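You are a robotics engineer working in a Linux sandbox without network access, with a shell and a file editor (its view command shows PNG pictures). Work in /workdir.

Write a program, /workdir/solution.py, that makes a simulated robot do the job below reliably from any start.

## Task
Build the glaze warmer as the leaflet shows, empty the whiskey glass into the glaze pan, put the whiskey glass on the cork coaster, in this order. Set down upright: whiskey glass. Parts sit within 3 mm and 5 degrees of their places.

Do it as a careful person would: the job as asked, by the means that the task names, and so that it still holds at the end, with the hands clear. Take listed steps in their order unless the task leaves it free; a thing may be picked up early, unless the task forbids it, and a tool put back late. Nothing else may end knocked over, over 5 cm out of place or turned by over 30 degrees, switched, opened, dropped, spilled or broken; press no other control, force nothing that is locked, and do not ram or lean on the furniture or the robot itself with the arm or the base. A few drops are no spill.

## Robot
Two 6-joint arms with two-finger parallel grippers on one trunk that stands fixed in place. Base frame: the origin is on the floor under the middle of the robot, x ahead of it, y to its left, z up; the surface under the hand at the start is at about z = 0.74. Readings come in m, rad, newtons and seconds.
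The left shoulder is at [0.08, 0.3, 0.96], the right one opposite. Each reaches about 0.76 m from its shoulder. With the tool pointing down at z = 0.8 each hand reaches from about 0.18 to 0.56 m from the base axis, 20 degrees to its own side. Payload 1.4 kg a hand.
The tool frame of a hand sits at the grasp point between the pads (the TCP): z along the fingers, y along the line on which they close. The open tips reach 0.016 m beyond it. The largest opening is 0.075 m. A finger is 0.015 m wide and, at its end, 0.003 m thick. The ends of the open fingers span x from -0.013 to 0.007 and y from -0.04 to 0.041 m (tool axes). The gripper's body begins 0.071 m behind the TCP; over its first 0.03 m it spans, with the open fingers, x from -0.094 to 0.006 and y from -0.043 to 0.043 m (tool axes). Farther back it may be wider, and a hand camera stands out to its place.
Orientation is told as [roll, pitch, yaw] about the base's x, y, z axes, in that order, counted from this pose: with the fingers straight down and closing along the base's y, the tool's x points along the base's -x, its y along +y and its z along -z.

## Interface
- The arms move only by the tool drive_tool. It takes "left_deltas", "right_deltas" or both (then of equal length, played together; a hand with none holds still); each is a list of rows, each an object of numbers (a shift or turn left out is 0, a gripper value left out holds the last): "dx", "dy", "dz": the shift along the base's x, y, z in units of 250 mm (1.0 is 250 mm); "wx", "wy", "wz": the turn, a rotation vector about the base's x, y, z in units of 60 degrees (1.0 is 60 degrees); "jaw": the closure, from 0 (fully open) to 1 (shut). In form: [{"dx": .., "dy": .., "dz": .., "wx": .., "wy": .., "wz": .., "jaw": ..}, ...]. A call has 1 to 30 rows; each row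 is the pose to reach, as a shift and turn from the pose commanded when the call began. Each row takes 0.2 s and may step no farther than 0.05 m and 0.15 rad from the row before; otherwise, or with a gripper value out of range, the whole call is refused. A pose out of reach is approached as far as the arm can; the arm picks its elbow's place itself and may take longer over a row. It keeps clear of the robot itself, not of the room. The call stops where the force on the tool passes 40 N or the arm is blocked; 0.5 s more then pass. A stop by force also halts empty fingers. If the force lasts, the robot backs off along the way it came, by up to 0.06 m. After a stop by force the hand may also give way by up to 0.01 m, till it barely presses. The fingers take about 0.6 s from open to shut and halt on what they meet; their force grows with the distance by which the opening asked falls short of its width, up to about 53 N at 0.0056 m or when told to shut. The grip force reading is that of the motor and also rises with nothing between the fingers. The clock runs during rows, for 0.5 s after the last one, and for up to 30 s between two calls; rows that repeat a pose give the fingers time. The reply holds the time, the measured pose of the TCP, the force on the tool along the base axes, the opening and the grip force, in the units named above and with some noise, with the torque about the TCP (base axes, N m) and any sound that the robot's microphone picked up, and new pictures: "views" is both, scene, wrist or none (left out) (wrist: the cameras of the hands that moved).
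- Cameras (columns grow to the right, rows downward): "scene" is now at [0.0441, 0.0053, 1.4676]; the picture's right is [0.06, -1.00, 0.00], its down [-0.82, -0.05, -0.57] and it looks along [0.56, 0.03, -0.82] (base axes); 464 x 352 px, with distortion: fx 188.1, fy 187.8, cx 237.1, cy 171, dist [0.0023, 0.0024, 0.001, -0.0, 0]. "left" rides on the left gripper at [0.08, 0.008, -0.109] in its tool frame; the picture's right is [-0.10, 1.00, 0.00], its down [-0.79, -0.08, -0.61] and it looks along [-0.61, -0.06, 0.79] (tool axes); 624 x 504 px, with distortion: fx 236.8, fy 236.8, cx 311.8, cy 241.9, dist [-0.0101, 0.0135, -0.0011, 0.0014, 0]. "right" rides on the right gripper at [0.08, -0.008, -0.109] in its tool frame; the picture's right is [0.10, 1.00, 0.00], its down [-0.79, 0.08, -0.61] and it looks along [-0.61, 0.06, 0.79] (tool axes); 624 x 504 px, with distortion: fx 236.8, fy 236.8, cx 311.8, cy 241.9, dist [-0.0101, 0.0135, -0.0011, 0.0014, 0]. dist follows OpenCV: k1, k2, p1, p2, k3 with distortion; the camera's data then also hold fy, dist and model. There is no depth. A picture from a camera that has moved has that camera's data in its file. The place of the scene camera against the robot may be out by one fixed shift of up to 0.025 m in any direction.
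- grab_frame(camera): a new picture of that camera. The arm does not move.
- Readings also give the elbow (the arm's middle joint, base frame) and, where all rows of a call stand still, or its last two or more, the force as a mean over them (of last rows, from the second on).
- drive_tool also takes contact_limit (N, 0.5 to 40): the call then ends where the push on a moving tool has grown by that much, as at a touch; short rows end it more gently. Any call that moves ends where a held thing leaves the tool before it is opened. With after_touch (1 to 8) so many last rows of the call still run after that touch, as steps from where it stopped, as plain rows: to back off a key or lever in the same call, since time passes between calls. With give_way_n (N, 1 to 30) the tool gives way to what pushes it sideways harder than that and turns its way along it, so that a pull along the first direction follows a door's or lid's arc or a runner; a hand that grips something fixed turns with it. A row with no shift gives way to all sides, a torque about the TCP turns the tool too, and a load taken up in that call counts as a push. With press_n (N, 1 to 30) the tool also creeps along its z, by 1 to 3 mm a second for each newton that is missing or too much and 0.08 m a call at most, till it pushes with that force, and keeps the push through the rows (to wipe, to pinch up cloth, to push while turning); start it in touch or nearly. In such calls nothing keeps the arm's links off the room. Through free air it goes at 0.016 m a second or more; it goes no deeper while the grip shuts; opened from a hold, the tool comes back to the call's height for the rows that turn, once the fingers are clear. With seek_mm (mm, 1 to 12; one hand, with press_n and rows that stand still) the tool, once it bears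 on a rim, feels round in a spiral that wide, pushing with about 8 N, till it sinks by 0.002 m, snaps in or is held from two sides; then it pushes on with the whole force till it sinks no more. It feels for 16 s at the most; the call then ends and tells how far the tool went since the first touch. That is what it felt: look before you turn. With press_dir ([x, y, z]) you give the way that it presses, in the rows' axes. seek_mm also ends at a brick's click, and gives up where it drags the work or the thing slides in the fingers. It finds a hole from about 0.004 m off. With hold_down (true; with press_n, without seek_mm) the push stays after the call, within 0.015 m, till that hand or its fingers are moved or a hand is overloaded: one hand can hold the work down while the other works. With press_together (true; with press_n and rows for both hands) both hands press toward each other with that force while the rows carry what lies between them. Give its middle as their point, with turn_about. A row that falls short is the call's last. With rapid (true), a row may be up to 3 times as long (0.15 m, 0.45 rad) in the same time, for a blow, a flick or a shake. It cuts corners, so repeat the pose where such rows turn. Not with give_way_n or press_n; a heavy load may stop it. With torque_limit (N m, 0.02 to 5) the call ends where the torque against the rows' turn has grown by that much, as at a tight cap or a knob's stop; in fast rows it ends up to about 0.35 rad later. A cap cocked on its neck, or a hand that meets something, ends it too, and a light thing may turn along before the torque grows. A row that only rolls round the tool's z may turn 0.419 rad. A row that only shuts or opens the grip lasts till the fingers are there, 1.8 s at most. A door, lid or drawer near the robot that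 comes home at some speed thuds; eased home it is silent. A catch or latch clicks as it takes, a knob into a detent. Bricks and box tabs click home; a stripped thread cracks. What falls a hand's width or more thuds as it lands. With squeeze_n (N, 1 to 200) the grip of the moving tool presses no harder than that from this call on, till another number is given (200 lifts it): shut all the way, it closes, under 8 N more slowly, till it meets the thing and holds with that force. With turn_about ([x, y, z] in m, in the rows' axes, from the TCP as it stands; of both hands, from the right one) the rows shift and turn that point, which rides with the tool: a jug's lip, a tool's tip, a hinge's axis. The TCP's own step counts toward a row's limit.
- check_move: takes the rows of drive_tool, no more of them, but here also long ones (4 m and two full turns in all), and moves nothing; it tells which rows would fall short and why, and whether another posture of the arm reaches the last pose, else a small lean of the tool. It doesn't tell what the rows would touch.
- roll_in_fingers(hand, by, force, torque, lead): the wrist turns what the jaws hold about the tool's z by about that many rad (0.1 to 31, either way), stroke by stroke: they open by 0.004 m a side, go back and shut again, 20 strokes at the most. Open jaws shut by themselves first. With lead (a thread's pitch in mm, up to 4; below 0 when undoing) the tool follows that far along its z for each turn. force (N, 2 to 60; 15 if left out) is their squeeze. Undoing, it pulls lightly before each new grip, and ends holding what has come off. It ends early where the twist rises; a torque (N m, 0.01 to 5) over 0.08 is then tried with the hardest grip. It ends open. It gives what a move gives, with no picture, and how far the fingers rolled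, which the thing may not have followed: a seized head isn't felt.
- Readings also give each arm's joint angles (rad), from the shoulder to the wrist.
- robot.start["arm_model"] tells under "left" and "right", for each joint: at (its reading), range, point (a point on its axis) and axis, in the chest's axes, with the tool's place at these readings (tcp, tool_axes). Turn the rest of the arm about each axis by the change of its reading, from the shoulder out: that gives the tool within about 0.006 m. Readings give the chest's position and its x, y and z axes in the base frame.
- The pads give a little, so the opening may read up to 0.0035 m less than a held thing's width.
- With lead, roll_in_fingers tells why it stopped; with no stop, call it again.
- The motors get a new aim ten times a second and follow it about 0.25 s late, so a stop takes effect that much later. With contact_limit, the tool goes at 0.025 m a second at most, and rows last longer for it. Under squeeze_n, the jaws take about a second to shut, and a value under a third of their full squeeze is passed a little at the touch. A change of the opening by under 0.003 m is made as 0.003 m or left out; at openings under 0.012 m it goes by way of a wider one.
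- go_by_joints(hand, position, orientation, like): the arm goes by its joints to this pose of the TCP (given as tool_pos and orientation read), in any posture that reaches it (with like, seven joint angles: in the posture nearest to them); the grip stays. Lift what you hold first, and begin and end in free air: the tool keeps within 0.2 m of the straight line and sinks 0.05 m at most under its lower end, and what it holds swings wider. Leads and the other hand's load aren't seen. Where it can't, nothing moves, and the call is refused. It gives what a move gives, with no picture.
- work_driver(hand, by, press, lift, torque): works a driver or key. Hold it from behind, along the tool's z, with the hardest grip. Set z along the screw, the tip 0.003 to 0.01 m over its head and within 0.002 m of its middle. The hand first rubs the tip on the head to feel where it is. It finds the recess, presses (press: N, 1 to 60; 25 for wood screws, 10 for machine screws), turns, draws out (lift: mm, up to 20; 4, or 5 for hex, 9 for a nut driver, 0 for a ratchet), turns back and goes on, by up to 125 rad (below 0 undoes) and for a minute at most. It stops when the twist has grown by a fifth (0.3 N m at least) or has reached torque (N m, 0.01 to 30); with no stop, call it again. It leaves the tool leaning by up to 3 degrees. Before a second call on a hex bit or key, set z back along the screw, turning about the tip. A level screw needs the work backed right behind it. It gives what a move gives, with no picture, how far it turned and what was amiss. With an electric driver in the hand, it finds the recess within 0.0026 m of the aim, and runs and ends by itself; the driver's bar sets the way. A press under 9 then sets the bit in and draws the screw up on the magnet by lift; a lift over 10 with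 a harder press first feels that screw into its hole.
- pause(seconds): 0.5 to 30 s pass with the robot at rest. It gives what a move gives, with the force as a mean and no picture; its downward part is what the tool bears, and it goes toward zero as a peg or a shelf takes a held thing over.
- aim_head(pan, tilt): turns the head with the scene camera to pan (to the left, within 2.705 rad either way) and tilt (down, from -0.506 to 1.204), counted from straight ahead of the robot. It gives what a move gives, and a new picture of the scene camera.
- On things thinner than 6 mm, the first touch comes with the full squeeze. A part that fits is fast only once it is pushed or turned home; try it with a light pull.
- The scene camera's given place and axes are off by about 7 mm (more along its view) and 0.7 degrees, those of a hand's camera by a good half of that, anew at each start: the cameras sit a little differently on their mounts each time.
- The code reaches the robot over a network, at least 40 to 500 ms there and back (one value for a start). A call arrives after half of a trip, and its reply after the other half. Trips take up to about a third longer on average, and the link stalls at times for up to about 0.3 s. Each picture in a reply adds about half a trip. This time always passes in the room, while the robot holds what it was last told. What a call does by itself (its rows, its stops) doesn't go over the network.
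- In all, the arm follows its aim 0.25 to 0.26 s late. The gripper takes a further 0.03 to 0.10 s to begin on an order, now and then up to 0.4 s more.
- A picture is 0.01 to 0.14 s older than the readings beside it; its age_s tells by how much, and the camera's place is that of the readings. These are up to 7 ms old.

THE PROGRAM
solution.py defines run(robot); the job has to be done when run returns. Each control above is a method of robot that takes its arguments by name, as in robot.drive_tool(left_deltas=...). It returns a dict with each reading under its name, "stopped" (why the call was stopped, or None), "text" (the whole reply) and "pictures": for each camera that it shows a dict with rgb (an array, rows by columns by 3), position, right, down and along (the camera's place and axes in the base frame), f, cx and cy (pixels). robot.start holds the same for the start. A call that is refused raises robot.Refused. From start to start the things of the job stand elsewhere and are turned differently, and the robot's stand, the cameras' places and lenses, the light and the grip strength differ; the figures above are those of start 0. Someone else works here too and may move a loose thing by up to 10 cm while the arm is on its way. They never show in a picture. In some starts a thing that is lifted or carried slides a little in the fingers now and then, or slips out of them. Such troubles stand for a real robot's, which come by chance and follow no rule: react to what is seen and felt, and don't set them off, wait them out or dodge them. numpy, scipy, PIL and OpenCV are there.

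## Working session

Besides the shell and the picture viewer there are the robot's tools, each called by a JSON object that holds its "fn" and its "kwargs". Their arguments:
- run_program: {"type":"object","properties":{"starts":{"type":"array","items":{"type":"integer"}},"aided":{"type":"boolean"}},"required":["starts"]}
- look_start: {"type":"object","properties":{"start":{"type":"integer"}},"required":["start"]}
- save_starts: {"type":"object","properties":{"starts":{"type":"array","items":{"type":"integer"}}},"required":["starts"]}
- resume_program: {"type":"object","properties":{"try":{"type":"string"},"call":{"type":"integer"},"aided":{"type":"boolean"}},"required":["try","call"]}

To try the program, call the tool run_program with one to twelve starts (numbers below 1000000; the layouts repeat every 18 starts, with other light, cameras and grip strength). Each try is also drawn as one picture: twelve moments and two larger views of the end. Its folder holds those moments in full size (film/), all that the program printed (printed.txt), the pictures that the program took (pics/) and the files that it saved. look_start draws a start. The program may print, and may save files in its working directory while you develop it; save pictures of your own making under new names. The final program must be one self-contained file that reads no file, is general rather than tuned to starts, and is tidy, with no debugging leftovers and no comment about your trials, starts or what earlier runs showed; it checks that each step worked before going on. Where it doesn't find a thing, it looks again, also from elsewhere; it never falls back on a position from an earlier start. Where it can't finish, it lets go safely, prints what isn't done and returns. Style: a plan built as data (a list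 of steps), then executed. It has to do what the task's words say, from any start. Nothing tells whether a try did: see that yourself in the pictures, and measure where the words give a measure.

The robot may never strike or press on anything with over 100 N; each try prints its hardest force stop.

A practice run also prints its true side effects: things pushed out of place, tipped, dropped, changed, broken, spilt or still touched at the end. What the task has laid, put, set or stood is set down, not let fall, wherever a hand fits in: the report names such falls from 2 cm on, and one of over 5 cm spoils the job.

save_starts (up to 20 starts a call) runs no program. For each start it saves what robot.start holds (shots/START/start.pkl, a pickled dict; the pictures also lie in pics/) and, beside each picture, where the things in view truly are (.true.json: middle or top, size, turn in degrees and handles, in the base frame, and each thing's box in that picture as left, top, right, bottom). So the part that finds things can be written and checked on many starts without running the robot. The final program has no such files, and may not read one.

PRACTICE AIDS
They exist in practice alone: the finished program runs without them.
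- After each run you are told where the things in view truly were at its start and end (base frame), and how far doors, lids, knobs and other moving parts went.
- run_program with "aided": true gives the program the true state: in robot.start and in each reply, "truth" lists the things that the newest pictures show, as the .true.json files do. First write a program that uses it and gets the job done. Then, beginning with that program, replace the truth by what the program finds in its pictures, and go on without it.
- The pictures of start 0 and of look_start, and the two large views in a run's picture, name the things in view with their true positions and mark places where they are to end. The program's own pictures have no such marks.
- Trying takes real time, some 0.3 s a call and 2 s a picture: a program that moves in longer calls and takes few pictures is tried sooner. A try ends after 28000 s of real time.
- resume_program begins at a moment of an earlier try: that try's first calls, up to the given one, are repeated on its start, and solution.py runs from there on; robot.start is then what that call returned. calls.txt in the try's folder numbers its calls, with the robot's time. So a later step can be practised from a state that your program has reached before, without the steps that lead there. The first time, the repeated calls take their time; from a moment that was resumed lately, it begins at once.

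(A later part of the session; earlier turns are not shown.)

```bash
cd /workdir && cat src/90_plan.py && cat src/80_handling.py
```

```text
# ------------------------------------------------------------------------------------------- plan

def place_on(support, at, turns, depth=0.0, tolerance=0.0025):
    return Place(support, spun(pose(at), turns), depth, tolerance)


Step = namedtuple("Step", "text action thing place")
ANY_TURN = range(0, 360, 10)
PLATE_Z = BASE_HEIGHT + FRAME_HEIGHT
ON_COASTER = place_on("coaster", UP * COASTER_HEIGHT, ANY_TURN, tolerance=0.008)

PLAN = [
    Step("put the fuel can into the recess of the base", Handler.put, "can",
         place_on("base", UP * (BASE_HEIGHT - RECESS_DEPTH), ANY_TURN, RECESS_DEPTH)),
    Step("stand a side frame in the left holes", Handler.put, "far frame",
         Place("base", FRAME_SLOTS[0] @ FLIPS, PEG_LENGTH, 0.0025)),
    Step("stand a side frame in the right holes", Handler.put, "near frame",
         Place("base", FRAME_SLOTS[1] @ FLIPS, PEG_LENGTH, 0.0025)),
    Step("lay the top plate on the frames' pegs", Handler.put, "plate",
         place_on("base", UP * PLATE_Z, (0, 180), PEG_LENGTH)),
    Step("set the pan between the plate's pins, handle to the near left", Handler.put, "pan",
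         place_on("base", UP * (PLATE_Z + PLATE_THICKNESS), [135], PEG_LENGTH, 0.002)),
    Step("empty the whiskey glass into the pan", Handler.empty, "glass", ON_COASTER),
    Step("set the whiskey glass on the coaster", Handler.put, "glass", ON_COASTER),
]
ATTEMPTS = 6


def carry_out(handler, step):
    """Tries a step until it has worked; tells whether it did."""
    for _ in range(ATTEMPTS):
        try:
            handler.recover()
            step.action(handler, handler.bench[step.thing], step.place)
            return True
        except Trouble as trouble:
            print(f"Trouble trying to {step.text}: {trouble}")
    return False


def run(robot):
    handler, steps = Handler(robot), list(PLAN)
    handler.find_kit()
    for arm in handler.arms:
        arm.rise(0.04, BRISK)
    while steps and carry_out(handler, steps[0]):
        steps.pop(0)
    for step in steps:
        print("Not done:", step.text)
    for arm in handler.arms:
        handler.park(arm)
# --------------------------------------------------------------------------------------- handling

# Where a thing may go: poses on a support, how deep it goes in there, and how far off it may end.
Place = namedtuple("Place", "support poses depth tolerance")
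PRESS = 1.5


def shows_liquid(shot, glass):
    """Whether the lower part of a glass looks more amber than what lies to both sides of it."""
    across = unit(np.cross(UP, glass.position - shot.eye))

    def blueness(*offsets):
        aside, z = combinations(offsets, (0.010, 0.013, 0.016))
        colours = shot.colours(shot.project(carry(glass.pose, times(z, UP)) + times(aside, across))[None])[0]
        return np.median((colours[:, 2] + 5) / (colours[:, 0] + 5))

    beside = min(blueness(-0.036, -0.033, -0.030), blueness(0.030, 0.033, 0.036), 0.8)
    return blueness(*np.linspace(-0.016, 0.016, 9)) < 0.72 * beside


class Handler(Lookout):
    """Picks things up, sets them down and pours."""

    def goals(self, place):
        return self.bench[place.support].pose @ place.poses

    def spot(self, where, depth=0.0):
        return Place("board", (inverse(self.bench["board"].pose) @ where)[None], depth, 0.003 if depth else 0.008)

    def measure(self, arm, shots):
        """Looks how the load sits in the fingers, where it may have slid; the hand's own shot comes first."""
        thing, scenery, tries = arm.load, self.bench.scenery, []
        if not arm.has_grip:
            raise Trouble(f"the {thing.name} is not properly in the fingers")
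        for doubt in (1, 4):
            slide = np.array([[2 * doubt, 1, 2 * doubt], [0.8 * doubt ** 0.5, 2 * doubt, 0.8 * doubt ** 0.5]])
            prior = spread_about(arm.tool, thing.pose, slide[0] / 1000, slide[1] * DEG)
            fit = fit_edges(thing, shots, [thing], scenery, prior)
            tries.append((fit.share - 0.02 * doubt, fit, thing.pose))
            arm.place_load()
            if fit.share > 0.7 or fit.in_view < 25:
                break
        _, fit, where = max(tries, key=lambda t: t[0])
        if fit.share < 0.4 and fit.in_view >= 25:
            raise Trouble(f"the {thing.name} does not show in the fingers")
        thing.pose = where
        if shots[-1].sure and not shots[0].sure:
            fit = fit_edges(thing, shots[1:], [thing], scenery, spread(0.0015, 0.3 * DEG))
            where = thing.pose if fit.holds() else where
        arm.hold(thing, inverse(where) @ arm.tool)

    def take(self, thing, plan):
        arm, grips = plan.arm, plan.grips
        self.look_round(arm, thing)
        self.travel(arm, above(thing.pose @ plan.grip))
        arm.set_fingers(grips.opening)
        arm.settle(above(thing.pose @ plan.grip), 0.02)
        shot = self.look(arm)
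        self.roll_call([shot])
        fit = self.bench.follow(thing, [shot], 0)
        if fit.in_view > 30 and fit.share < 0.35:
            thing.lose()
            raise Trouble(f"the {thing.name} is no longer in place")
        target = thing.pose @ plan.grip
        arm.follow([target], GENTLE)
        arm.settle(target, 0.002)
        if grips.sink:
            arm.ease(shifted(target, -UP * grips.sink), PRESS)
        arm.set_fingers(0, squeeze_n=grips.squeeze)
        self.bench.mounted.pop(thing, None)
        arm.grips, thing.last_pose = grips, thing.pose
        arm.hold(thing, inverse(thing.pose) @ arm.tool if grips.sink else plan.grip)
        if not arm.has_grip:
            raise Trouble(f"the fingers have missed the {thing.name}")
        arm.ease(target, -WEIGHTS[thing.name], wiggle=0)
        arm.follow([above(target)], GENTLE)
        self.measure(arm, [self.look(arm)])

    def looks(self, arm, watched):
        return [self.look(arm)] + ([self.look(self.other(arm))] if watched else [])

    def inspect(self, arm, watched):
        """Looks at the load and round it, with both cameras if the other one watches."""
        shots = self.looks(arm, watched)
        self.measure(arm, shots)
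        self.roll_call(shots)

    def seat(self, arm, place, number):
        """Steers the load into its place, until that bears it; tells whether the other hand watches."""
        thing, depth, close = arm.load, place.depth, 0.5 * place.tolerance
        push = WEIGHTS[thing.name] + PRESS

        def raised(height):
            return arm.tool_for(shifted(self.goals(place)[number], UP * height))

        def offset():
            return thing.position - origin(self.goals(place)[number])

        self.park(self.other(arm))
        self.travel(arm, above(raised(0)))
        arm.settle(above(raised(0)), 0.02)
        watched = self.watch(arm)
        self.inspect(arm, watched)
        for _ in range(5):
            arm.settle(raised(depth + 0.007), 0.002)
            self.inspect(arm, watched)
            if norm(offset()[:2]) > close:
                arm.settle(raised(depth + 0.006), close)
            arm.ease(raised(max(depth - 0.006, 0)))
            if depth == 0 or offset()[2] < depth - 0.001:
                arm.ease(raised(-0.001), push)
                self.inspect(arm, watched)
                for _ in range(3):
                    if offset()[2] < 0.003 and norm(offset()[:2]) > close:
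                        arm.ease(shifted(arm.aimed_at, -0.7 * offset() * [1, 1, 0]))
                if offset()[2] < 0.003 and norm(offset()[:2]) < place.tolerance:
                    return watched
                arm.ease(raised(0), -push)
            arm.rise(depth + 0.007 - offset()[2])
        raise Trouble(f"the {thing.name} does not go into its place")

    def release(self, arm):
        arm.hold(None)
        arm.set_fingers(max(arm.grips.opening, arm.opening))
        arm.aim = arm.reading
        arm.follow([above(arm.tool)], GENTLE)

    def deliver(self, thing, place, plan):
        """Takes a thing to a place, lets go and looks whether it sits there."""
        arm = plan.arm
        if arm.load is not thing:
            self.take(thing, plan)
        watched = self.seat(arm, place, plan.goal)
        self.release(arm)
        shots = self.looks(arm, watched)
        goal = self.goals(place)[plan.goal]
        fit = self.bench.refit(thing, [shot for shot in shots if shot.sure] or shots, 0.002, 0.002, DEG)
        error = twist_between(goal, thing.pose)
        if fit.in_view > 30 and fit.share < 0.4:
            thing.lose()
            raise Trouble(f"the {thing.name} does not show in its place")
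        if norm(error[:2]) > place.tolerance + 0.0005 or error[2] > 0.003 or norm(error[3:]) > 4 * DEG:
            raise Trouble(f"the {thing.name} sits off its place")
        if place.depth:
            thing.pose = goal

    def detours(self, thing, planner):
        """Ways to set the thing itself, or one that is in its way, down elsewhere so that a plan comes about."""
        bench = self.bench
        movers = [thing] + [other for other in self.loose if other is not thing and not self.holder(thing)
                            and other.name in ("can", "pan", "glass")
                            and planner([obstacle for obstacle in bench.obstacles if obstacle is not other])]
        for mover in movers:
            stand_in, spots = Thing(mover.name, mover.shape), bench.free_spots(mover)
            for stand_in.pose in spots[::1 + len(spots) // 50]:
                first = plan_transfer(self.arms, bench.obstacles, mover, stand_in.pose[None])
                onward = first and planner([stand_in if other is mover else other for other in bench.obstacles],
                                           stand_in if mover is thing else thing)
                if onward:
                    yield first.cost + onward.cost, mover, self.spot(stand_in.pose), first

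    def plan(self, thing, place, surcharge=None):
        """How to take a thing to a place; makes room or changes the grip first where it has to."""
        def planner(obstacles, subject=thing):
            return plan_transfer(self.arms, obstacles, subject, self.goals(place), surcharge)

        plan = planner(self.bench.obstacles)
        if plan is None:
            detours = list(itertools.islice(self.detours(thing, planner), 6))
            if detours:
                self.deliver(*min(detours, key=lambda detour: detour[0])[1:])
                plan = planner(self.bench.obstacles)
        if plan is None:
            raise Trouble(f"no hand can take the {thing.name} where it has to go")
        return plan

    def put(self, thing, place):
        self.deliver(thing, place, self.plan(thing, place))
        self.bench.mount(thing, self.bench[place.support])

    def empty(self, glass, place):
        """Empties the glass into the pan, in a grip that also suits the place where it goes next."""
        pan = self.bench["pan"]

        def pour(arm, grip):
            return plan_pour(arm, self.bench.obstacles, glass, pan, grip)

        def pouring_costs(arm, grips):
            _, first, back = np.unique(np.round(grips[:, 2, 2], 3), True, True)
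            return np.array([pour(arm, grip)[0] for grip in grips[first]])[back]

        plan = self.plan(glass, place, pouring_costs)
        arm = plan.arm
        if arm.load is not glass:
            self.take(glass, plan)
        self.park(self.other(arm))
        for _ in range(3):
            grip = inverse(arm.load_in_tool)
            cost, path = pour(arm, grip)
            if cost == np.inf:
                raise Trouble("the glass cannot be tipped as it is held")
            self.travel(arm, path[0])
            arm.settle(path[0], 0.005, wiggle=0)
            shot = self.look(arm)
            self.measure(arm, [shot])
            if effort(twist_between(pose(), arm.load_in_tool @ grip) * [1, 1, 1, 0.3, 0.3, 0.3]) < 0.005:
                break
        rim = Thing("pan", bowl_shape(), pan.pose)
        fit = self.bench.refit(rim, [shot], 0.003, 0.003)
        if fit.in_view > 30 and fit.share < 0.35:
            raise Trouble("the pan does not show under the glass")
        arm.follow(path[:3], STEADY)
        arm.follow(path[3:], POURING)
        arm.send([arm.aim] * 12)
        arm.follow(path[::-1], STEADY)
        shot = self.look(arm)
        self.measure(arm, [shot])
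        if shows_liquid(shot, glass):
            raise Trouble("the glass does not look empty")

    def recover(self):
        """Gets the hands clear after a trouble, and finds what is lost."""
        for arm in self.arms:
            arm.aim = arm.reading
            if arm.load and not arm.has_grip:
                arm.load.lose()
                self.release(arm)
            elif arm.tool[2, 3] < BOARD_Z + 0.11:
                arm.follow([above(arm.tool)], GENTLE)
        self.find_lost()
```

```bash
cd /workdir && cat src/50_arm.py src/60_bench.py
```

```text
# ------------------------------------------------------------------------------------------- arms

ROW_KEYS = ("dx", "dy", "dz", "wx", "wy", "wz")
ROW_UNITS = np.repeat([0.25, np.pi / 3], 3)
BRISK, STEADY, POURING, GENTLE = 0.04, 0.022, 0.012, 0.008
STIFFNESS = np.array([80, 90, 80, 28, 28, 28])

# A dying wiggle of all joints, which lets each come to rest in the middle of its friction.
WIGGLE = np.outer(np.linspace(1, 0, 12) * (-1) ** np.arange(12), [10, 20, -18, 18, 18, 15]) / 1000


class Trouble(Exception):
    """A step did not work out."""


def effort(twists):
    return np.maximum(norm(twists[..., :3]), 0.33 * norm(twists[..., 3:]))


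def shortfall(value, wanted):
    return np.clip(1 - value / wanted, 0, None) ** 2


def paced(path, pace):
    """Poses along a path, at most a pace apart and closer at its ends."""
    steps = twist_between(path[:-1], path[1:])
    covered = np.r_[0, np.cumsum(effort(steps) + 1e-9)]
    count = int(covered[-1] / pace) + (3 if covered[-1] > pace else 1)
    speed = np.minimum(1, (1 + np.minimum(np.arange(count), np.arange(count)[::-1])) / 3)
    index = np.interp(np.cumsum(speed) / speed.sum() * covered[-1], covered, np.arange(len(path)))
    whole = np.minimum(index.astype(int), len(steps) - 1)
    return nudged(path[whole], steps[whole] * (index - whole)[:, None])


class Arm:
    """One arm with its camera. All poses given to it are true ones, not readings."""

    def __init__(self, robot, name):
        self.robot, self.name, self.side = robot, name, 1 if name == "left" else -1
        self.chain = Chain(robot.start["arm_model"][name], np.array(robot.start["chest position"]))
        self.calibration = Calibration(self.chain)
        self.load, self.load_in_tool, self.grips = None, None, None
        self.read(robot.start)
        self.aim = self.reading
        self.lens = Shot(robot.start["pictures"][name])
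        self.lens.pose = inverse(self.reading) @ self.lens.pose
        fingers = Thing("fingers", fingers_shape(self.side, self.opening), pose())
        fit_edges(self.lens, [self.lens], [fingers], (), spread(0.0035, 0.0035))
        self.lens.cover_gripper(pose(), self.side, self.opening)

    def read(self, reply):
        R = Rotation.from_euler("xyz", reply[self.name + "_orientation"]).as_matrix() @ FINGERS_DOWN
        self.reading = pose(reply[self.name + "_tool_pos"], R)
        self.angles = self.chain.solve(self.reading)
        self.opening = reply[self.name + "_opening"]
        self.force = np.array(reply[self.name + "_contact_force"])

    @property
    def tool(self):
        return self.calibration.tool(self.angles)

    @property
    def aimed_at(self):
        return self.calibration.tool(self.chain.solve(self.aim))

    @property
    def body(self):
        """The arm and hand as a thing in the room."""
        joints, hand = self.chain.joints(self.angles), np.vstack(hand_balls(self.opening))
        links = np.vstack([np.linspace(a, b, 7) for a, b in zip(joints, joints[1:])])
        balls = [np.c_[links, np.full(len(links), 0.045)], np.c_[carry(self.tool, hand[:, :3]), hand[:, 3] + 0.004]]
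        return Thing(self.name + " arm", Balls(np.vstack(balls)), pose())

    def send(self, aims, opening=None, **options):
        """Drives through poses given as readings."""
        rows = [dict(zip(ROW_KEYS, map(float, twist / ROW_UNITS))) for twist in twist_between(self.aim, np.array(aims))]
        if opening is not None:
            rows = [dict(row, jaw=float(np.clip(1 - opening / WIDEST, 0, 1))) for row in rows]
        before = self.reading
        try:
            reply = self.robot.drive_tool(**{self.name + "_deltas": rows}, **options)
        except self.robot.Refused as refusal:
            raise Trouble(f"a move of the {self.name} hand was refused: {refusal}") from refusal
        self.read(reply)
        self.aim = self.reading if reply["stopped"] else aims[-1]
        self.calibration.age(effort(twist_between(before, self.reading)))
        self.place_load()
        if reply["stopped"]:
            raise Trouble(f"the {self.name} hand was stopped: {reply['stopped']}")
        return reply

    def place_load(self):
        if self.load:
            self.load.pose = self.tool @ self.load_in_tool

    def hold(self, thing, grip=None):
        """Notes what the fingers hold, and how."""
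        self.load, self.load_in_tool = thing, None if thing is None else inverse(grip)
        self.place_load()

    @property
    def has_grip(self):
        return abs(self.opening - self.grips.width) < 0.003 + 0.04 * self.grips.width

    def tool_for(self, load_pose):
        return load_pose @ inverse(self.load_in_tool)

    def follow(self, path, pace):
        """Takes the tool along a path from where it is."""
        aims = self.chain.forward(self.calibration.angles_for(np.array(path)))
        aims = paced(np.array([self.aim, *aims]), pace)
        for first in range(0, len(aims), 30):
            self.send(aims[first:first + 30])

    def rise(self, by, pace=GENTLE):
        self.follow([shifted(self.aimed_at, UP * by)], pace)

    def ease(self, target, push=0.0, wiggle=1.0):
        """A short move that ends in a wiggle, pushing down by so many newtons more than before."""
        start, end = self.chain.solve(self.aim), self.calibration.angles_for(target)
        aim = self.chain.forward(end)
        rise = (self.chain.forward(end + 1e-5 * np.eye(6))[:, 2, 3] - aim[2, 3]) / 1e-5
        share = np.minimum(np.arange(1, len(WIGGLE) + 1) / 5, 1)
        self.send(self.chain.forward(start + times(share, end - push * rise / STIFFNESS - start) + wiggle * WIGGLE))
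        self.aim = aim

    def settle(self, target, tolerance, wiggle=1.0):
        """Brings the tool to rest on a target in free air."""
        for _ in range(3):
            self.ease(target, wiggle=wiggle)
            self.aim = self.reading
            error = twist_between(self.tool, target)
            if norm(error[:3] * [1, 1, 0.5]) + 0.03 * norm(error[3:]) < tolerance:
                break

    def set_fingers(self, opening, **options):
        self.send([self.aim] * 2, opening, **options)

    def shoot(self):
        shot = Shot(self.send([self.aim], views="wrist")["pictures"][self.name])
        shot.pose = self.tool @ self.lens.pose
        shot.cover_gripper(self.tool, self.side, self.opening)
        return shot

    def calibrate(self, shot, landmarks, scenery):
        """Corrects the shot's pose, and the arm's calibration with it, from things at known places."""
        rates, tries = self.calibration.rates(self.angles, self.lens.pose), []
        for doubt in (0, 2.5):
            covariance = self.calibration.widened(doubt)
            fit = fit_edges(shot, [shot], landmarks, scenery, rates @ covariance @ rates.T)
            shot.pose = self.tool @ self.lens.pose
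            tries.append((fit.share - 0.04 * doubt, fit, covariance))
            if fit.holds(0.78) or fit.in_view < 15:
                break
        _, fit, covariance = max(tries, key=lambda t: t[0])
        shot.sure = fit.holds(0.65)
        if shot.sure:
            self.calibration.learn(rates, fit, covariance)
        shot.pose = self.tool @ self.lens.pose
        self.place_load()

    def slack(self, tools):
        return self.chain.slack(self.calibration.angles_for(tools))

    def gaps(self, tools, opening, obstacles, gripped=None, load_in_tool=None):
        """For each tool pose: how far each obstacle is from the arm, and from the fingers with their load."""
        fingers, body = hand_balls(opening)
        if load_in_tool is not None:
            skin = carry(load_in_tool, gripped.shape.skin())
            fingers = np.vstack([fingers, np.c_[skin, np.zeros(len(skin))]])
        joints = self.chain.joints(self.chain.solve(tools))
        links = np.einsum("lj,...jk->...lk", [[0, 0, 1, 0], [0, 0.25, 0.75, 0], [0, 0.5, 0.5, 0]], joints)
        points = np.concatenate([links, carry(tools, np.vstack([body, fingers])[:, :3])], -2)
        radii = np.r_[[0.045] * 3, body[:, 3], fingers[:, 3]]
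        gaps = []
        for thing in obstacles:
            body_gaps, finger_gaps = np.split(thing.distance(points) - radii, [-len(fingers)], axis=-1)
            gaps.append([body_gaps.min(-1) + (thing is gripped and load_in_tool is not None),
                         finger_gaps.min(-1) + (thing is gripped)])
        return np.moveaxis(gaps, -1, 0)

    def swing(self, a, b):
        """Poses from a to b that swing about the shoulder and keep an upright load upright."""
        ends = np.array([a, b])
        out = origin(ends) - self.chain.shoulder
        bearing = np.arctan2(out[:, 1], out[:, 0])
        heading = bearing + wrap(heading_of(ends) - bearing)
        rest = turn(times(heading, -UP)) @ axes(ends)
        share = np.linspace(0, 1, 2 + int(effort(twist_between(a, b)) / 0.012))
        bearing, heading, radius, z = (np.interp(share, [0, 1], v)
                                       for v in (bearing, heading, norm(out[:, :2]), out[:, 2]))
        R = turn(times(heading, UP)) @ turn(times(share, turn_vector(rest[1] @ rest[0].T))) @ rest[0]
        return pose(self.chain.shoulder + np.c_[radius * np.cos(bearing), radius * np.sin(bearing), z], R)

    def route(self, start, end, obstacles, opening):
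        """The shortest path that keeps well clear of the obstacles, or None."""
        def moved(T, z, pull):
            inward = unit((self.chain.shoulder - origin(T)) * [1, 1, 0])
            return shifted(T, UP * (z - T[2, 3]) + pull * inward)

        def cost(path):
            gaps, slack = self.gaps(path, opening, obstacles, self.load, self.load_in_tool), self.slack(path)
            least = np.minimum(0.005, np.minimum(gaps[0], gaps[-1]) - 0.001)
            if (gaps < least).any() or slack.min() < min(0.04, slack[0] - 0.02, slack[-1] - 0.02):
                return np.inf
            crowding = 1 + 60 * shortfall(gaps, 0.035).sum((1, 2)) + 20 * shortfall(slack, 0.15)
            return effort(twist_between(path[:-1], path[1:])) @ crowding[1:]

        top = max(start[2, 3], end[2, 3])
        plain = [[]] + [[moved(start, top + rise, pull), moved(end, top + rise, pull)]
                        for rise in (0, 0.03, 0.06, 0.10) for pull in (0, 0.06)]
        rng = np.random.default_rng(0)
        roundabout = [[moved(T, top + rng.uniform(-0.03, 0.16), rng.uniform(-0.1, 0.15)) for T in (start, end)]
                      for _ in range(60)]
        for choices in (plain, roundabout):
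            paths = [np.concatenate([self.swing(a, b) for a, b in zip([start, *via], [*via, end])]) for via in choices]
            costs = [cost(path) for path in paths]
            if min(costs) < np.inf:
                return paths[np.argmin(costs)]
        return None


# ------------------------------------------------------------------------------------------ bench

FIXED = ("board", "rack")
BOARD_HALF = np.array([0.170, 0.280])
SHAPES = {"board": board_shape, "rack": rack_shape, "base": base_shape, "plate": plate_shape,
          "near frame": frame_shape, "far frame": frame_shape, "can": can_shape, "pan": pan_shape,
          "glass": glass_shape, "coaster": coaster_shape}

# Where the board holds the kit, from the middle of its top.
KIT = {"board": pose(), "base": pose((0.060, 0, 0)), "plate": pose((0.070, -0.185, RAIL_HEIGHT)),
       "rack": upright((-0.110, -0.180, 0), np.pi / 2),
       "near frame": upright((-0.134, -0.180, RACK_HEIGHT), np.pi / 2),
       "far frame": upright((-0.086, -0.180, RACK_HEIGHT), np.pi / 2)}


# Radius of the foot of each round thing.
FEET = {"pan": 0.051, "can": 0.027, "glass": 0.024, "coaster": 0.042}

# A side frame about its middle, and the four ways in which it looks the same.
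FROM_MIDDLE = pose(-UP * FRAME_HEIGHT / 2)
FLIPS = inverse(FROM_MIDDLE) @ pose(R=turn(np.pi * np.vstack([np.zeros(3), np.eye(3)]))) @ FROM_MIDDLE
FRAME_SLOTS = [pose((0, side * PEG_ACROSS, BASE_HEIGHT)) for side in (1, -1)]


def toppled(degrees):
    """A side frame that has fallen sideways by so much, with its middle over the origin."""
    angle = degrees * DEG
    height = (FRAME_HEIGHT / 2 + PEG_LENGTH) * np.cos(angle) + 0.004 * np.sin(angle)
    return pose(UP * height, turn(angle * X_AXIS)) @ FROM_MIDDLE


class Bench:
    """The things in front of the robot, as far as they have been found."""

    def __init__(self):
        self.things = {name: Thing(name, shape()) for name, shape in SHAPES.items()}
        self.table = Thing("table", block_shape((0.15, -1, 0.7), (1.2, 1, TABLE_Z)), pose())
        self.trunk = Thing("trunk", trunk_shape(), pose())
        self.leaflet = Thing("leaflet", block_shape((0.185, -0.26, -0.012), (0.42, 0.26, 0.26)))
        self.headroom = Thing("headroom", block_shape((-0.26, -0.38, 0), (0.2, 0.46, 0.09)))
        self.mounted = {}

    def __getitem__(self, name):
        return self.things[name]

    @property
    def scenery(self):
        return [thing for thing in self.things.values() if thing.pose is not None]

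    @property
    def obstacles(self):
        return self.scenery + [self.table, self.trunk, self.leaflet]

    @property
    def lost(self):
        return [thing for thing in self.things.values() if thing.pose is None]

    def mount(self, thing, support):
        self.mounted[thing] = support, inverse(support.pose) @ thing.pose

    def move(self, thing, where):
        """Notes a thing's new pose; what is mounted on it goes along."""
        thing.pose = where
        for part, (support, place) in self.mounted.items():
            if support is thing:
                part.pose = where @ place

    def lay_kit(self, board):
        self.leaflet.pose = self.headroom.pose = board
        for name, place in KIT.items():
            self[name].pose = board @ place

    def find_kit(self, shot):
        """Looks for the board and its base in a picture of the scene camera."""
        kit = Thing("kit", board_shape())
        kit.shape.edges = np.vstack([kit.shape.edges, carry_edges(KIT["base"], self["base"].shape.edges)])
        places = grid(np.array([0.45, 0, BOARD_Z]), 0.2, 0.3, 0.006)
        stated, found = shot.pose, []
        for board in likely_poses([shot], kit, spun(pose(places), [-6, -3, 0, 3, 6]), 3, blur=1.0):
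            kit.pose, shot.pose = board, stated
            fit = fit_edges(shot, [shot], [kit], (), spread(0.015, 0.8 * DEG))
            seen = stated @ inverse(shot.pose) @ board
            found.append((fit, upright(np.r_[origin(seen)[:2], BOARD_Z], yaw_of(seen))))
        fit, board = max(found, key=lambda f: f[0].matched)
        self.lay_kit(board)
        return fit.holds(0.35, 60)

    def resting_poses(self, places, foot):
        """How a round foot may rest at places on the board's plane: on it, on the table, or on both."""
        local = carry(inverse(self["board"].pose), places) * [1, 1, 0]
        beyond = np.abs(local[:, :2]) - BOARD_HALF
        out, beyond = np.eye(3)[beyond.argmax(1)] * np.sign(local), beyond.max(1)
        overhang = np.clip(beyond, 0, foot)
        slope = np.arcsin((BOARD_Z - TABLE_Z) / (foot + overhang))
        leaning = pose(local - times(slope * overhang, UP), turn(times(slope, np.cross(UP, out))))
        return self["board"].pose @ np.concatenate([pose(local[beyond < 0.012]),
                                                    pose(local[beyond > foot - 0.006] + UP * (TABLE_Z - BOARD_Z)),
                                                    leaning[(beyond > -0.015) & (beyond < foot)]])

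    def free_spots(self, thing):
        """Poses where a thing could rest level and clear of the others, the nearest first."""
        foot, board = FEET.get(thing.name, 0.055), self["board"].pose
        places = grid(np.array([0, 0.14, 0]), 0.17 - foot, 0.27, 0.025)
        beyond = np.abs(places[:, 1]) - BOARD_HALF[1]
        places[beyond > 0, 2] = TABLE_Z - BOARD_Z
        spots = pose(carry(board, places[np.abs(beyond) > foot + 0.005]))
        spots = spun(spots, [yaw_of(thing.pose) / DEG] if thing.name in ("can", "glass") else range(0, 360, 30))
        if "frame" in thing.name:
            spots = spots @ toppled(90)
        skin = carry(spots, thing.shape.skin())
        others = [other for other in self.scenery + [self.leaflet] if other is not thing and other.name != "board"]
        spots = spots[np.min([other.distance(skin).min(1) for other in others], axis=0) > 0.02]
        return spots[np.argsort(effort(twist_between(thing.pose, spots) * [1, 1, 1, 0.2, 0.2, 0.2]))]

    def refit(self, thing, shots, shift=0.004, rise=0.001, tilt=0.5 * DEG, spin=2 * DEG):
        """Fits a thing near where it is thought to be."""
        prior = spread([shift, shift, rise], [tilt, tilt, spin], axes(thing.pose))
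        return fit_edges(thing, shots, [thing], self.scenery, prior)

    def follow(self, thing, shots, least):
        """Follows a clear shift of a thing from a least size on; gives the fit."""
        before = thing.pose
        fit = self.refit(thing, shots)
        moved = fit.holds(0.62, 25) and norm(fit.twist[:3]) + 0.05 * norm(fit.twist[3:]) > least
        self.move(thing, thing.pose if moved else before)
        return fit

    def round_guesses(self, thing, shots, middle, reach):
        """Likely poses of a round-footed thing, each with the doubt about its height and tilt."""
        probe = Thing(thing.name, bowl_shape() if thing.name == "pan" else thing.shape)
        poses = self.resting_poses(grid(middle, *reach, 0.004), FEET[thing.name])
        for probe.pose in likely_poses(shots, probe, poses, 3):
            self.refit(probe, shots, tilt=2 * DEG if tilt_of(probe.pose) > 0.01 else 0.3 * DEG, spin=0)
            if thing.name == "pan":
                probe.pose = likely_poses(shots, thing, spun(probe.pose, range(0, 360, 3)), 1)[0]
            yield probe.pose, 0.001, 0.3 * DEG

    def angular_guesses(self, thing, shots, middle, reach):
        """Likely poses of the base, the plate or a frame, each with the doubt about its height and tilt."""
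        board, places = self["board"].pose, pose(grid(middle, *reach, 0.007))
        if thing.name == "base":
            attitudes, turns = [pose()], yaw_of(thing.last_pose) / DEG + np.arange(-42, 43, 6)
        elif thing.name == "plate":
            yield board @ KIT["plate"], 0.002, DEG
            attitudes, turns = [pose(UP * 0.010)], range(0, 180, 6)
        else:
            for slot in [KIT["near frame"], KIT["far frame"]]:
                yield board @ slot, 0.002, 2 * DEG
            attitudes = [shifted(toppled(angle), UP * 0.008) for angle in (90, 50)]
            turns = range(0, 360, 10)
        for attitude in attitudes:
            for where in likely_poses(shots, thing, spun(places, turns) @ attitude, 4, blur=2.5):
                yield (where, 0.001, 0.3 * DEG) if thing.name == "base" else (where, 0.007, 7 * DEG)

    def search(self, thing, shots, middle, reach):
        """Looks for a lost thing within reach (along x and y) of a place on the board's plane."""
        guesses = self.round_guesses if thing.name in FEET else self.angular_guesses
        others = [other for other in self.scenery if other.name not in FIXED and other not in self.mounted]
        found = []
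        for thing.pose, rise, tilt in list(guesses(thing, shots, middle, reach)):
            prior = spread([0.004, 0.004, rise], [tilt, tilt, 3 * DEG])
            fit = fit_edges(thing, shots, [thing], self.scenery, prior)
            skin = carry(thing.pose, thing.shape.skin())
            if fit.holds() and all(other.distance(skin).min() > -0.0035 for other in others):
                found.append((fit.share * fit.matched, thing.pose))
        thing.pose = None
        if found:
            self.move(thing, max(found, key=lambda f: f[0])[1])
```

```bash
cd /workdir && cat src/70_looking.py src/75_grips.py; cat dev/full.py dev/rec.py
```

```text
# ---------------------------------------------------------------------------------------- looking

class Lookout:
    """Moves the arms through free air and finds things with their cameras."""

    def __init__(self, robot):
        self.robot = robot
        self.bench = Bench()
        self.arms = [Arm(robot, "right"), Arm(robot, "left")]

    def other(self, arm):
        return self.arms[arm is self.arms[0]]

    def holder(self, thing):
        return next((arm for arm in self.arms if arm.load is thing), None)

    @property
    def loose(self):
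        return [thing for thing in self.bench.scenery
                if thing.name not in FIXED and thing not in self.bench.mounted and not self.holder(thing)]

    def in_the_way(self, arm):
        """What a travelling arm keeps clear of, with the room that a loose thing may take up anywhere."""
        return self.bench.obstacles + [self.bench.headroom, self.other(arm).body]

    def travel(self, arm, target):
        path = arm.route(arm.tool, target, self.in_the_way(arm), arm.opening)
        if path is None:
            raise Trouble(f"the {arm.name} hand has no clear way")
        arm.follow(path[1:], STEADY if arm.load else BRISK)

    def park(self, arm):
        """Takes an empty hand out of the way."""
        aside = pose((0.27, arm.side * 0.54, 0.97), tool_axes(arm.side * 40 * DEG, 20 * DEG))
        if not arm.load and norm(origin(aside) - origin(arm.tool)) > 0.05:
            self.travel(arm, aside)

    def look(self, arm):
        """A picture of a hand's camera, placed by the board and by the base unless that has shifted."""
        shot, base = arm.shoot(), self.bench["base"]
        shot.in_front = [self.other(arm).body]
        fixed = [self.bench[name] for name in FIXED]
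        if base.pose is not None:
            arm.calibrate(shot, fixed + [base], self.bench.scenery)
        if not shot.sure:
            arm.calibrate(shot, fixed, self.bench.scenery)
        return shot

    def sight(self, arm, tools, points, subject=None):
        """How well the camera would see each point from each tool pose (0 to 1)."""
        pixels = arm.lens.project(carry(inverse(tools), points))
        eyes = np.repeat(origin(tools @ arm.lens.pose), len(points), axis=0)
        points, seen = np.tile(points, (len(tools), 1)), arm.lens.shows(pixels).ravel()
        for thing in self.bench.scenery + [self.other(arm).body]:
            if thing is not subject and thing.name not in (*FIXED, "base"):
                back = inverse(thing.pose)
                seen &= ~thing.shape.hides(carry(back, points), carry(back, eyes), 0)
        steepness = np.clip(unit(eyes - points)[:, 2] / 0.6, 0, 1)
        return (seen * steepness * np.clip(0.28 / norm(eyes - points), 0, 1)).reshape(len(tools), -1)

    def viewpoints(self, arm, middle, leans, distances):
        """Tool poses within reach, and clear of everything, whose camera faces a point."""
        heading, lean, slant, distance = combinations(
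            np.arange(-105, 106, 15) * DEG, np.array(leans) * DEG, np.array([5, 18, 30]) * DEG, distances)
        R = tool_axes(heading, lean)
        line_of_sight = np.einsum("nij,nj->ni", R, np.c_[-np.sin(slant), 0 * slant, np.cos(slant)])
        tools = pose(middle - times(distance, line_of_sight) - R @ origin(arm.lens.pose), R)
        tools = tools[arm.slack(tools) > 0.12]
        if len(tools):
            gaps = arm.gaps(tools, arm.opening, self.in_the_way(arm)).min(2)
            tools = tools[(gaps.min(1) > 0.02) & (gaps[:, -1] > 0.06)]
        return tools

    def sight_of_base(self, arm, tools):
        place = self.bench["board"].pose @ KIT["base"]
        return self.sight(arm, tools, carry(place, self.bench["base"].shape.edges[::12, AT])).mean(1)

    def view(self, arm, points, worth=1.0, earlier=()):
        """Goes where the points and the base show best, away from earlier shots, and looks."""
        self.park(self.other(arm))
        worth = np.ones(len(points)) * worth + 1e-6
        tools = self.viewpoints(arm, np.average(points, 0, worth), (0, 15, 30), (0.22, 0.27, 0.33, 0.42))
        if not len(tools):
            raise Trouble(f"the {arm.name} hand has no place to look from")
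        sight = self.sight(arm, tools, points)
        merit = np.average(sight, 1, worth) + 0.4 * self.sight_of_base(arm, tools)
        merit -= 0.1 * effort(twist_between(arm.tool, tools))
        for shot in earlier:
            merit -= 0.3 * np.exp(-(norm(origin(tools @ arm.lens.pose) - shot.eye) / 0.1) ** 2)
        self.travel(arm, tools[merit.argmax()])
        return self.look(arm), sight[merit.argmax()]

    def watch(self, arm):
        """Brings the other hand's camera to where it sees the arm's load from the side, if it can."""
        watcher, load = self.other(arm), arm.load
        tools = self.viewpoints(watcher, load.position, (0, 15, 30, 45), (0.22, 0.27, 0.33))
        if not len(tools):
            return False
        lines = unit(load.position - origin(tools @ watcher.lens.pose))
        own_line = unit((load.position - origin(arm.tool @ arm.lens.pose)) * [1, 1, 0])
        merit = self.sight(watcher, tools, carry(load.pose, load.shape.edges[::8, AT]), load).mean(1)
        merit += 0.7 * self.sight_of_base(watcher, tools) + np.abs(np.cross(lines, own_line)[:, 2])
        self.travel(watcher, tools[merit.argmax()])
        return True

    def roll_call(self, shots):
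        """Makes sure that the loose things which should show in the shots are where they were."""
        shots, gone = [shot for shot in shots if shot.sure], []
        for thing in self.loose if shots else ():
            fit = self.bench.follow(thing, shots, 0.002)
            if fit.in_view > 30 and fit.share < 0.35:
                thing.lose()
                gone.append(thing.name)
        if gone:
            raise Trouble("no longer in place: " + ", ".join(gone))

    def look_round(self, arm, thing):
        """Checks on all loose things, and most of all on one, from well above."""
        points = np.array([each.top + UP * 0.002 for each in [thing] + self.loose])
        self.roll_call([self.view(arm, points)[0]])

    def find_kit(self):
        found = self.bench.find_kit(Shot(self.robot.start["pictures"]["scene"]))
        for pan, tilt in ((0, 0.95), (0.3, 0.9), (-0.3, 0.9)):
            if not found:
                found = self.bench.find_kit(Shot(self.robot.aim_head(pan=pan, tilt=tilt)["pictures"]["scene"]))
        if not found:
            raise Trouble("the board with the kit is not in sight")

    def sweep(self, arms, points):
        """Pictures of the given arms, one each, that between them cover the points."""
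        worth, shots = np.ones(len(points)), []
        for arm in arms:
            own_side = np.exp(arm.side * (points[:, 1] - points[:, 1].mean()) / 0.3)
            shot, sight = self.view(arm, points, worth * own_side, shots)
            shots.append(shot)
            worth *= 1 - 0.8 * sight * shot.sure
        return [shot for shot in shots if shot.sure]

    def find_lost(self):
        """Looks for each lost thing round its last place, then all over the board and the table near it."""
        bench, free = self.bench, [arm for arm in self.arms[::-1] if not arm.load]
        for thing in bench.lost:
            if thing.last_pose is not None:
                middle = np.r_[origin(thing.last_pose)[:2], BOARD_Z]
                arm = min(free, key=lambda a: norm(a.chain.shoulder - middle))
                shots = self.sweep([arm] * 2, grid(middle + UP * 0.03, 0.1, 0.1, 0.04))
                if shots:
                    bench.search(thing, shots, middle, (0.13, 0.13))
        middle, shots = carry(bench["board"].pose, (-0.03, 0.03, 0)), []
        for arms in ([free[0]] * 3 + [free[-1]] * 2, [free[-1], free[0], free[0]]):
            if bench.lost:
                shots += self.sweep(arms, grid(middle + UP * 0.03, 0.2, 0.32, 0.04))
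                for thing in bench.lost if shots else ():
                    bench.search(thing, shots, middle, (0.24, 0.36))
        if bench.lost:
            raise Trouble("not found: " + ", ".join(thing.name for thing in bench.lost))


# ------------------------------------------------------------------------------------------ grips

# Tool poses in a thing's own frame that hold it alike, each with a cost; the opening to come with and
# the one to expect, the squeeze, and how much lower the hand goes so that its tips feel the ground.
Grips = namedtuple("Grips", "poses costs opening width squeeze sink", defaults=(200, 0.0))


def can_grips():
    heading, lean = combinations(np.arange(0, 360, 10) * DEG, np.arange(10, 51, 5) * DEG)
    return [Grips(pose(UP * 0.031, tool_axes(heading, lean)), 4 * (lean - 0.55) ** 2, WIDEST, 0.055, 40)]


def frame_grips():
    """By a bar, in its middle if there is room; or, if the frame has fallen over, by a post."""
    def on_all_sides(poses, costs):
        return (FLIPS[:, None] @ poses).reshape(-1, 4, 4), np.tile(costs, len(FLIPS))

    lean, ahead = combinations(np.arange(0, 66, 5) * DEG, (-0.012, 0, 0.012, 0.022))
    bar = on_all_sides(pose(times(ahead, X_AXIS) + UP * 0.051, tool_axes(0, lean)),
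                       (lean - 0.5) ** 2 + 30 * np.abs(ahead))
    post, lean = combinations((-0.045, 0.045), np.arange(40, 136, 5) * DEG)
    tips = np.maximum(0.013 * np.sin(lean) + 0.007 * np.cos(lean), 0.015 * np.sin(lean) - 0.003 * np.cos(lean))
    posts = on_all_sides(pose(np.c_[post, -tips, 0.031 + 0.011 * np.cos(lean)], tool_axes(np.pi / 2, lean)),
                         5 + 0 * lean)
    return [Grips(*bar, 0.030, 0.008), Grips(*posts, 0.042, 0.018, sink=0.003)]


def plate_grips():
    """Between its big hole and one edge."""
    side, way, lean = combinations(np.arange(4) * np.pi / 2, (1, -1), np.arange(0, 51, 5) * DEG)
    poses = upright(yaw=side) @ pose((0.0542, 0, 0.004), tool_axes(way * np.pi / 2, lean))
    shallow = shifted(poses, times(0.013 * np.cos(lean) - 0.004, UP))
    return [Grips(poses, (lean - 0.5) ** 2, 0.060, 0.037), Grips(shallow, 5 + lean, 0.060, 0.037, sink=0.003)]


def pan_grips():
    """By the rim: held by its round handle, the pan would swivel down."""
    side, way, lean = combinations(np.arange(30, 331, 10) * DEG, (1, -1), np.arange(0, 56, 5) * DEG)
    poses = upright(yaw=side) @ pose((0.060, 0, 0.062), tool_axes(way * np.pi / 2, lean))
    return [Grips(poses, (lean - 0.5) ** 2, 0.030, 0.005)]


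def glass_grips():
    heading, lean = combinations(np.arange(0, 360, 10) * DEG, np.arange(40, 66, 5) * DEG)
    return [Grips(pose(UP * 0.056, tool_axes(heading, lean)), 0 * lean, WIDEST, 0.052, 35)]


GRIPS = {"can": can_grips(), "near frame": frame_grips(), "far frame": frame_grips(), "plate": plate_grips(),
         "pan": pan_grips(), "glass": glass_grips()}
WEIGHTS = {"can": 1.1, "near frame": 3.0, "far frame": 3.0, "plate": 5.0, "pan": 3.8, "glass": 2.0}


def above(tools):
    """Where the hand waits before it comes straight down, and goes when it leaves."""
    return shifted(tools, times(np.maximum(0.05, BOARD_Z + 0.12 - tools[..., 2, 3]), UP))


def awkwardness(arm, tools, opening, obstacles, thing):
    """How badly each tool pose, reached from above, suits the arm: infinite where it is not possible."""
    shape = tools.shape[:-2]
    _, first, back = np.unique(np.round(tools.reshape(-1, 16), 4) + 0.0, True, True, axis=0)
    tools = tools.reshape(-1, 4, 4)[first]
    slack = np.minimum(arm.slack(tools), arm.slack(above(tools)))
    cost, fine = np.full(len(tools), np.inf), slack > 0.05
    if fine.any():
        gaps = np.minimum(*(arm.gaps(T, opening, obstacles, thing) for T in (tools[fine], above(tools[fine]))))
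        crowding = shortfall(slack[fine], 0.3) + shortfall(gaps, np.array([0.025, 0.01])).sum((1, 2))
        cost[fine] = np.where(gaps.min((1, 2)) > 0.001, 3 * crowding, np.inf)
    return cost[back.ravel()].reshape(shape)


Transfer = namedtuple("Transfer", "cost arm grips grip goal")


def ways_to_hold(arms, obstacles, thing):
    """Arms and grips that can take a thing, with their costs. A held thing keeps its grip."""
    for arm in arms:
        if arm.load is thing:
            return [(arm, arm.grips, inverse(arm.load_in_tool)[None], np.zeros(1))]
    ways = []
    for arm, grips in itertools.product(arms, GRIPS[thing.name]):
        costs = grips.costs + awkwardness(arm, thing.pose @ grips.poses, grips.opening, obstacles, thing)
        if costs.min() < np.inf:
            ways.append((arm, grips, grips.poses[costs < np.inf], costs[costs < np.inf]))
    return ways


def plan_transfer(arms, obstacles, thing, goals, surcharge=None):
    """The least awkward arm, grip and goal (by its number) for a thing, or None."""
    others, plans = [other for other in obstacles if other is not thing], []
    for arm, grips, poses, picking in ways_to_hold(arms, obstacles, thing):
        costs = picking + awkwardness(arm, goals[:, None] @ poses, grips.opening, others, None)
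        costs += 0.1 * norm(twist_between(thing.pose, goals)[:, 3:])[:, None]
        costs += surcharge(arm, poses) if surcharge else 0
        goal, grip = np.unravel_index(costs.argmin(), costs.shape)
        plans.append(Transfer(costs.min(), arm, grips, poses[grip], goal))
    return min((plan for plan in plans if plan.cost < np.inf), key=lambda plan: plan.cost, default=None)


def pouring_poses(pan):
    """Ways of tipping a glass with its lip over the pan: for each, the glass's poses from upright to past level."""
    way, drift, spin = (values[:, None] * DEG for values in combinations(
        range(0, 360, 10), (-30, 0, 30), (-70, -60, -50, -40, 40, 50, 60, 70)))
    share, inset = np.linspace(0, 1, 15), 0.035
    tilt, out = 112 * DEG * share, turn(times(way + drift * share, UP))
    height = PAN_HEIGHT + 0.018 + np.minimum(GLASS_HEIGHT * np.cos(tilt), inset / np.tan(tilt + 1e-6)).clip(0)
    lip = origin(pan) - (PAN_RADIUS - inset) * out[..., 0] + times(height, UP)
    return (pose(lip, out @ turn(times(tilt, Y_AXIS))) @ pose((-GLASS_RADIUS, 0, -GLASS_HEIGHT))
            @ upright(yaw=spin * (1 - 0.25 * share)))


def plan_pour(arm, obstacles, glass, pan, grip):
    """The cost of the least awkward way to empty a glass that is held so, and the tool's path."""
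    paths = pouring_poses(pan.pose) @ upright(yaw=-heading_of(grip)) @ grip
    slack = arm.slack(paths[:, ::2]).min(1)
    roomiest = np.argsort(-slack)[:40]
    paths, slack = paths[roomiest], slack[roomiest]
    gaps = arm.gaps(paths.reshape(-1, 4, 4), 2 * GLASS_RADIUS, obstacles, glass, inverse(grip))
    gaps = gaps.reshape(len(paths), -1, len(obstacles), 2).min(1)
    costs = 3 * (shortfall(slack, 0.3) + shortfall(gaps, np.array([0.03, 0.015])).sum((1, 2)))
    costs[(slack < 0.03) | (gaps.min((1, 2)) < 0.005)] = np.inf
    return costs.min(), paths[costs.argmin()]



def traced(cls, name, after=None):
    f = getattr(cls, name)
    def g(self, *a, **k):
        r = f(self, *a, **k)
        if after: after(self, r, *a)
        return r
    setattr(cls, name, g)
GOAL = [None]
_seat = Handler.seat
def seat_(self, arm, place, number):
    GOAL[0] = (self, place, number); say('-- seat', arm.load.name, arm.name, 'grip z-lean %.0f' % (np.arccos(-arm.tool[2, 2]) / DEG))
    try: return _seat(self, arm, place, number)
    finally: GOAL[0] = None
Handler.seat = seat_
def off_(arm):
    if GOAL[0] and arm.load:
        j, place, n = GOAL[0]
        if j.bench[place.support].pose is not None: return tw(twist_between(j.goals(place)[n], arm.load.pose))
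    return ''
traced(Arm, 'ease', lambda s, r, t, *a: say('ease', s.name, a, off_(s) or 'err ' + tw(twist_between(t, s.tool)), 'F', s.force))
traced(Handler, 'measure', lambda s, r, arm, *a: say('measured', off_(arm)))
traced(Arm, 'set_fingers', lambda s, r, *a: say('fingers', s.name, '%.4f' % s.opening, R_.last[s.name + '_grasp_force'], s.force))
traced(Handler, 'deliver', lambda s, r, thing, *a: truth_of(thing.name.split()[-1]))
traced(Bench, 'search', lambda s, r, thing, *a: (say('search', thing.name, None if thing.pose is None else (thing.position, round(yaw_of(thing.pose) / DEG), round(tilt_of(thing.pose) / DEG))), thing.last_pose is None or truth_of(thing.name.split()[-1])))
_carry_out = carry_out
def carry_out(handler, step):
    say('=====', step.text, 't', R_.last['time_s']); return _carry_out(handler, step)
_init = Trouble.__init__
def init_(self, text): _init(self, '[%d] %s' % (R_.n, text)); say('TROUBLE', text)
Trouble.__init__ = init_
_run = run
def run(robot): dev_run(robot, _run)
def snapshot(h):
    b = h.bench
    return dict(call=R_.n, poses={n: (t.pose, t.last_pose) for n, t in b.things.items()}, mounted={t.name: (s.name, p) for t, (s, p) in b.mounted.items()},
                arms=[dict(cal=(a.calibration.state, a.calibration.covariance), lens=a.lens.pose, cov=np.packbits(a.lens.covered), aim=a.aim, load=a.load and a.load.name, lit=a.load_in_tool) for a in h.arms])
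SNAPS = []
_recover = Handler.recover
def recover_(self):
    SNAPS.append(snapshot(self)); pickle.dump(SNAPS, open('snaps.pkl', 'wb')); _recover(self)
Handler.recover = recover_

# ---------------- dev only
import pickle, time, traceback
np.set_printoptions(precision=4, suppress=True, linewidth=170)
LOG = []
class Rec:
    def __init__(s, robot):
        s._r = robot; s.start = robot.start; s.Refused = robot.Refused; s.n = 0; s.last = robot.start
        LOG.append(('start', {}, robot.start))
    def __getattr__(s, name):
        f = getattr(s._r, name)
        def call(**kw):
            rep = f(**kw); s.n += 1
            if 'time_s' in rep: s.last = rep
            LOG.append((name, kw, rep))
            if rep.get('stopped'): print('   [%d] STOPPED %s' % (s.n, rep['stopped']))
            if 'out of reach' in rep.get('text', ''): print('   [%d] OUT OF REACH' % s.n)
            return rep
        return call
def dev_run(robot, body):
    global R_
    R_ = Rec(robot); t = time.process_time()
    try: body(R_)
    except Exception: print(traceback.format_exc())
    print('calls', R_.n, 'sim time', R_.last['time_s'], 'cpu', round(time.process_time() - t, 1))
    pickle.dump((LOG, NOTES), open('log.pkl', 'wb'))
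NOTES = []
DBG = open('dbg.txt', 'w')
def say(*a): print('[%d]' % R_.n, *a, file=DBG, flush=True)
def tw(t): return '(%s mm, %s deg)' % (' '.join('%.1f' % v for v in t[:3] * 1e3), ' '.join('%.1f' % v for v in t[3:] / DEG))
_fit, _shoot = fit_edges, Arm.shoot
def shoot_(self):
    shot = _shoot(self); shot.call = R_.n; return shot
Arm.shoot = shoot_
def fit_edges(mover, shots, things, scenery, prior):
    f = _fit(mover, shots, things, scenery, prior)
    if len(shots) <= 2 and hasattr(shots[0], 'call'):
        say('  fit', [s.call for s in shots], getattr(mover, 'name', 'camera'), 'share %.2f of %.0f' % (f.share, f.in_view), tw(f.twist), 'sd', tw(np.sqrt(np.diag(f.covariance))))
        for s in shots: NOTES.append((s.call, getattr(mover, 'name', 'camera'), s.pose, np.packbits(s.covered), {t.name: t.pose for t in [*scenery, *things]}, [t.name for t in things], [np.c_[t.shape.centres, t.shape.radii] for t in s.in_front]))
    return f
def truth_of(name):
    for o in R_.last.get('truth', []):
        if name in o['name']: say('   truth', o['name'], o['centre'], o['yaw'], o['tilt'], o['foot_top_z'])
```

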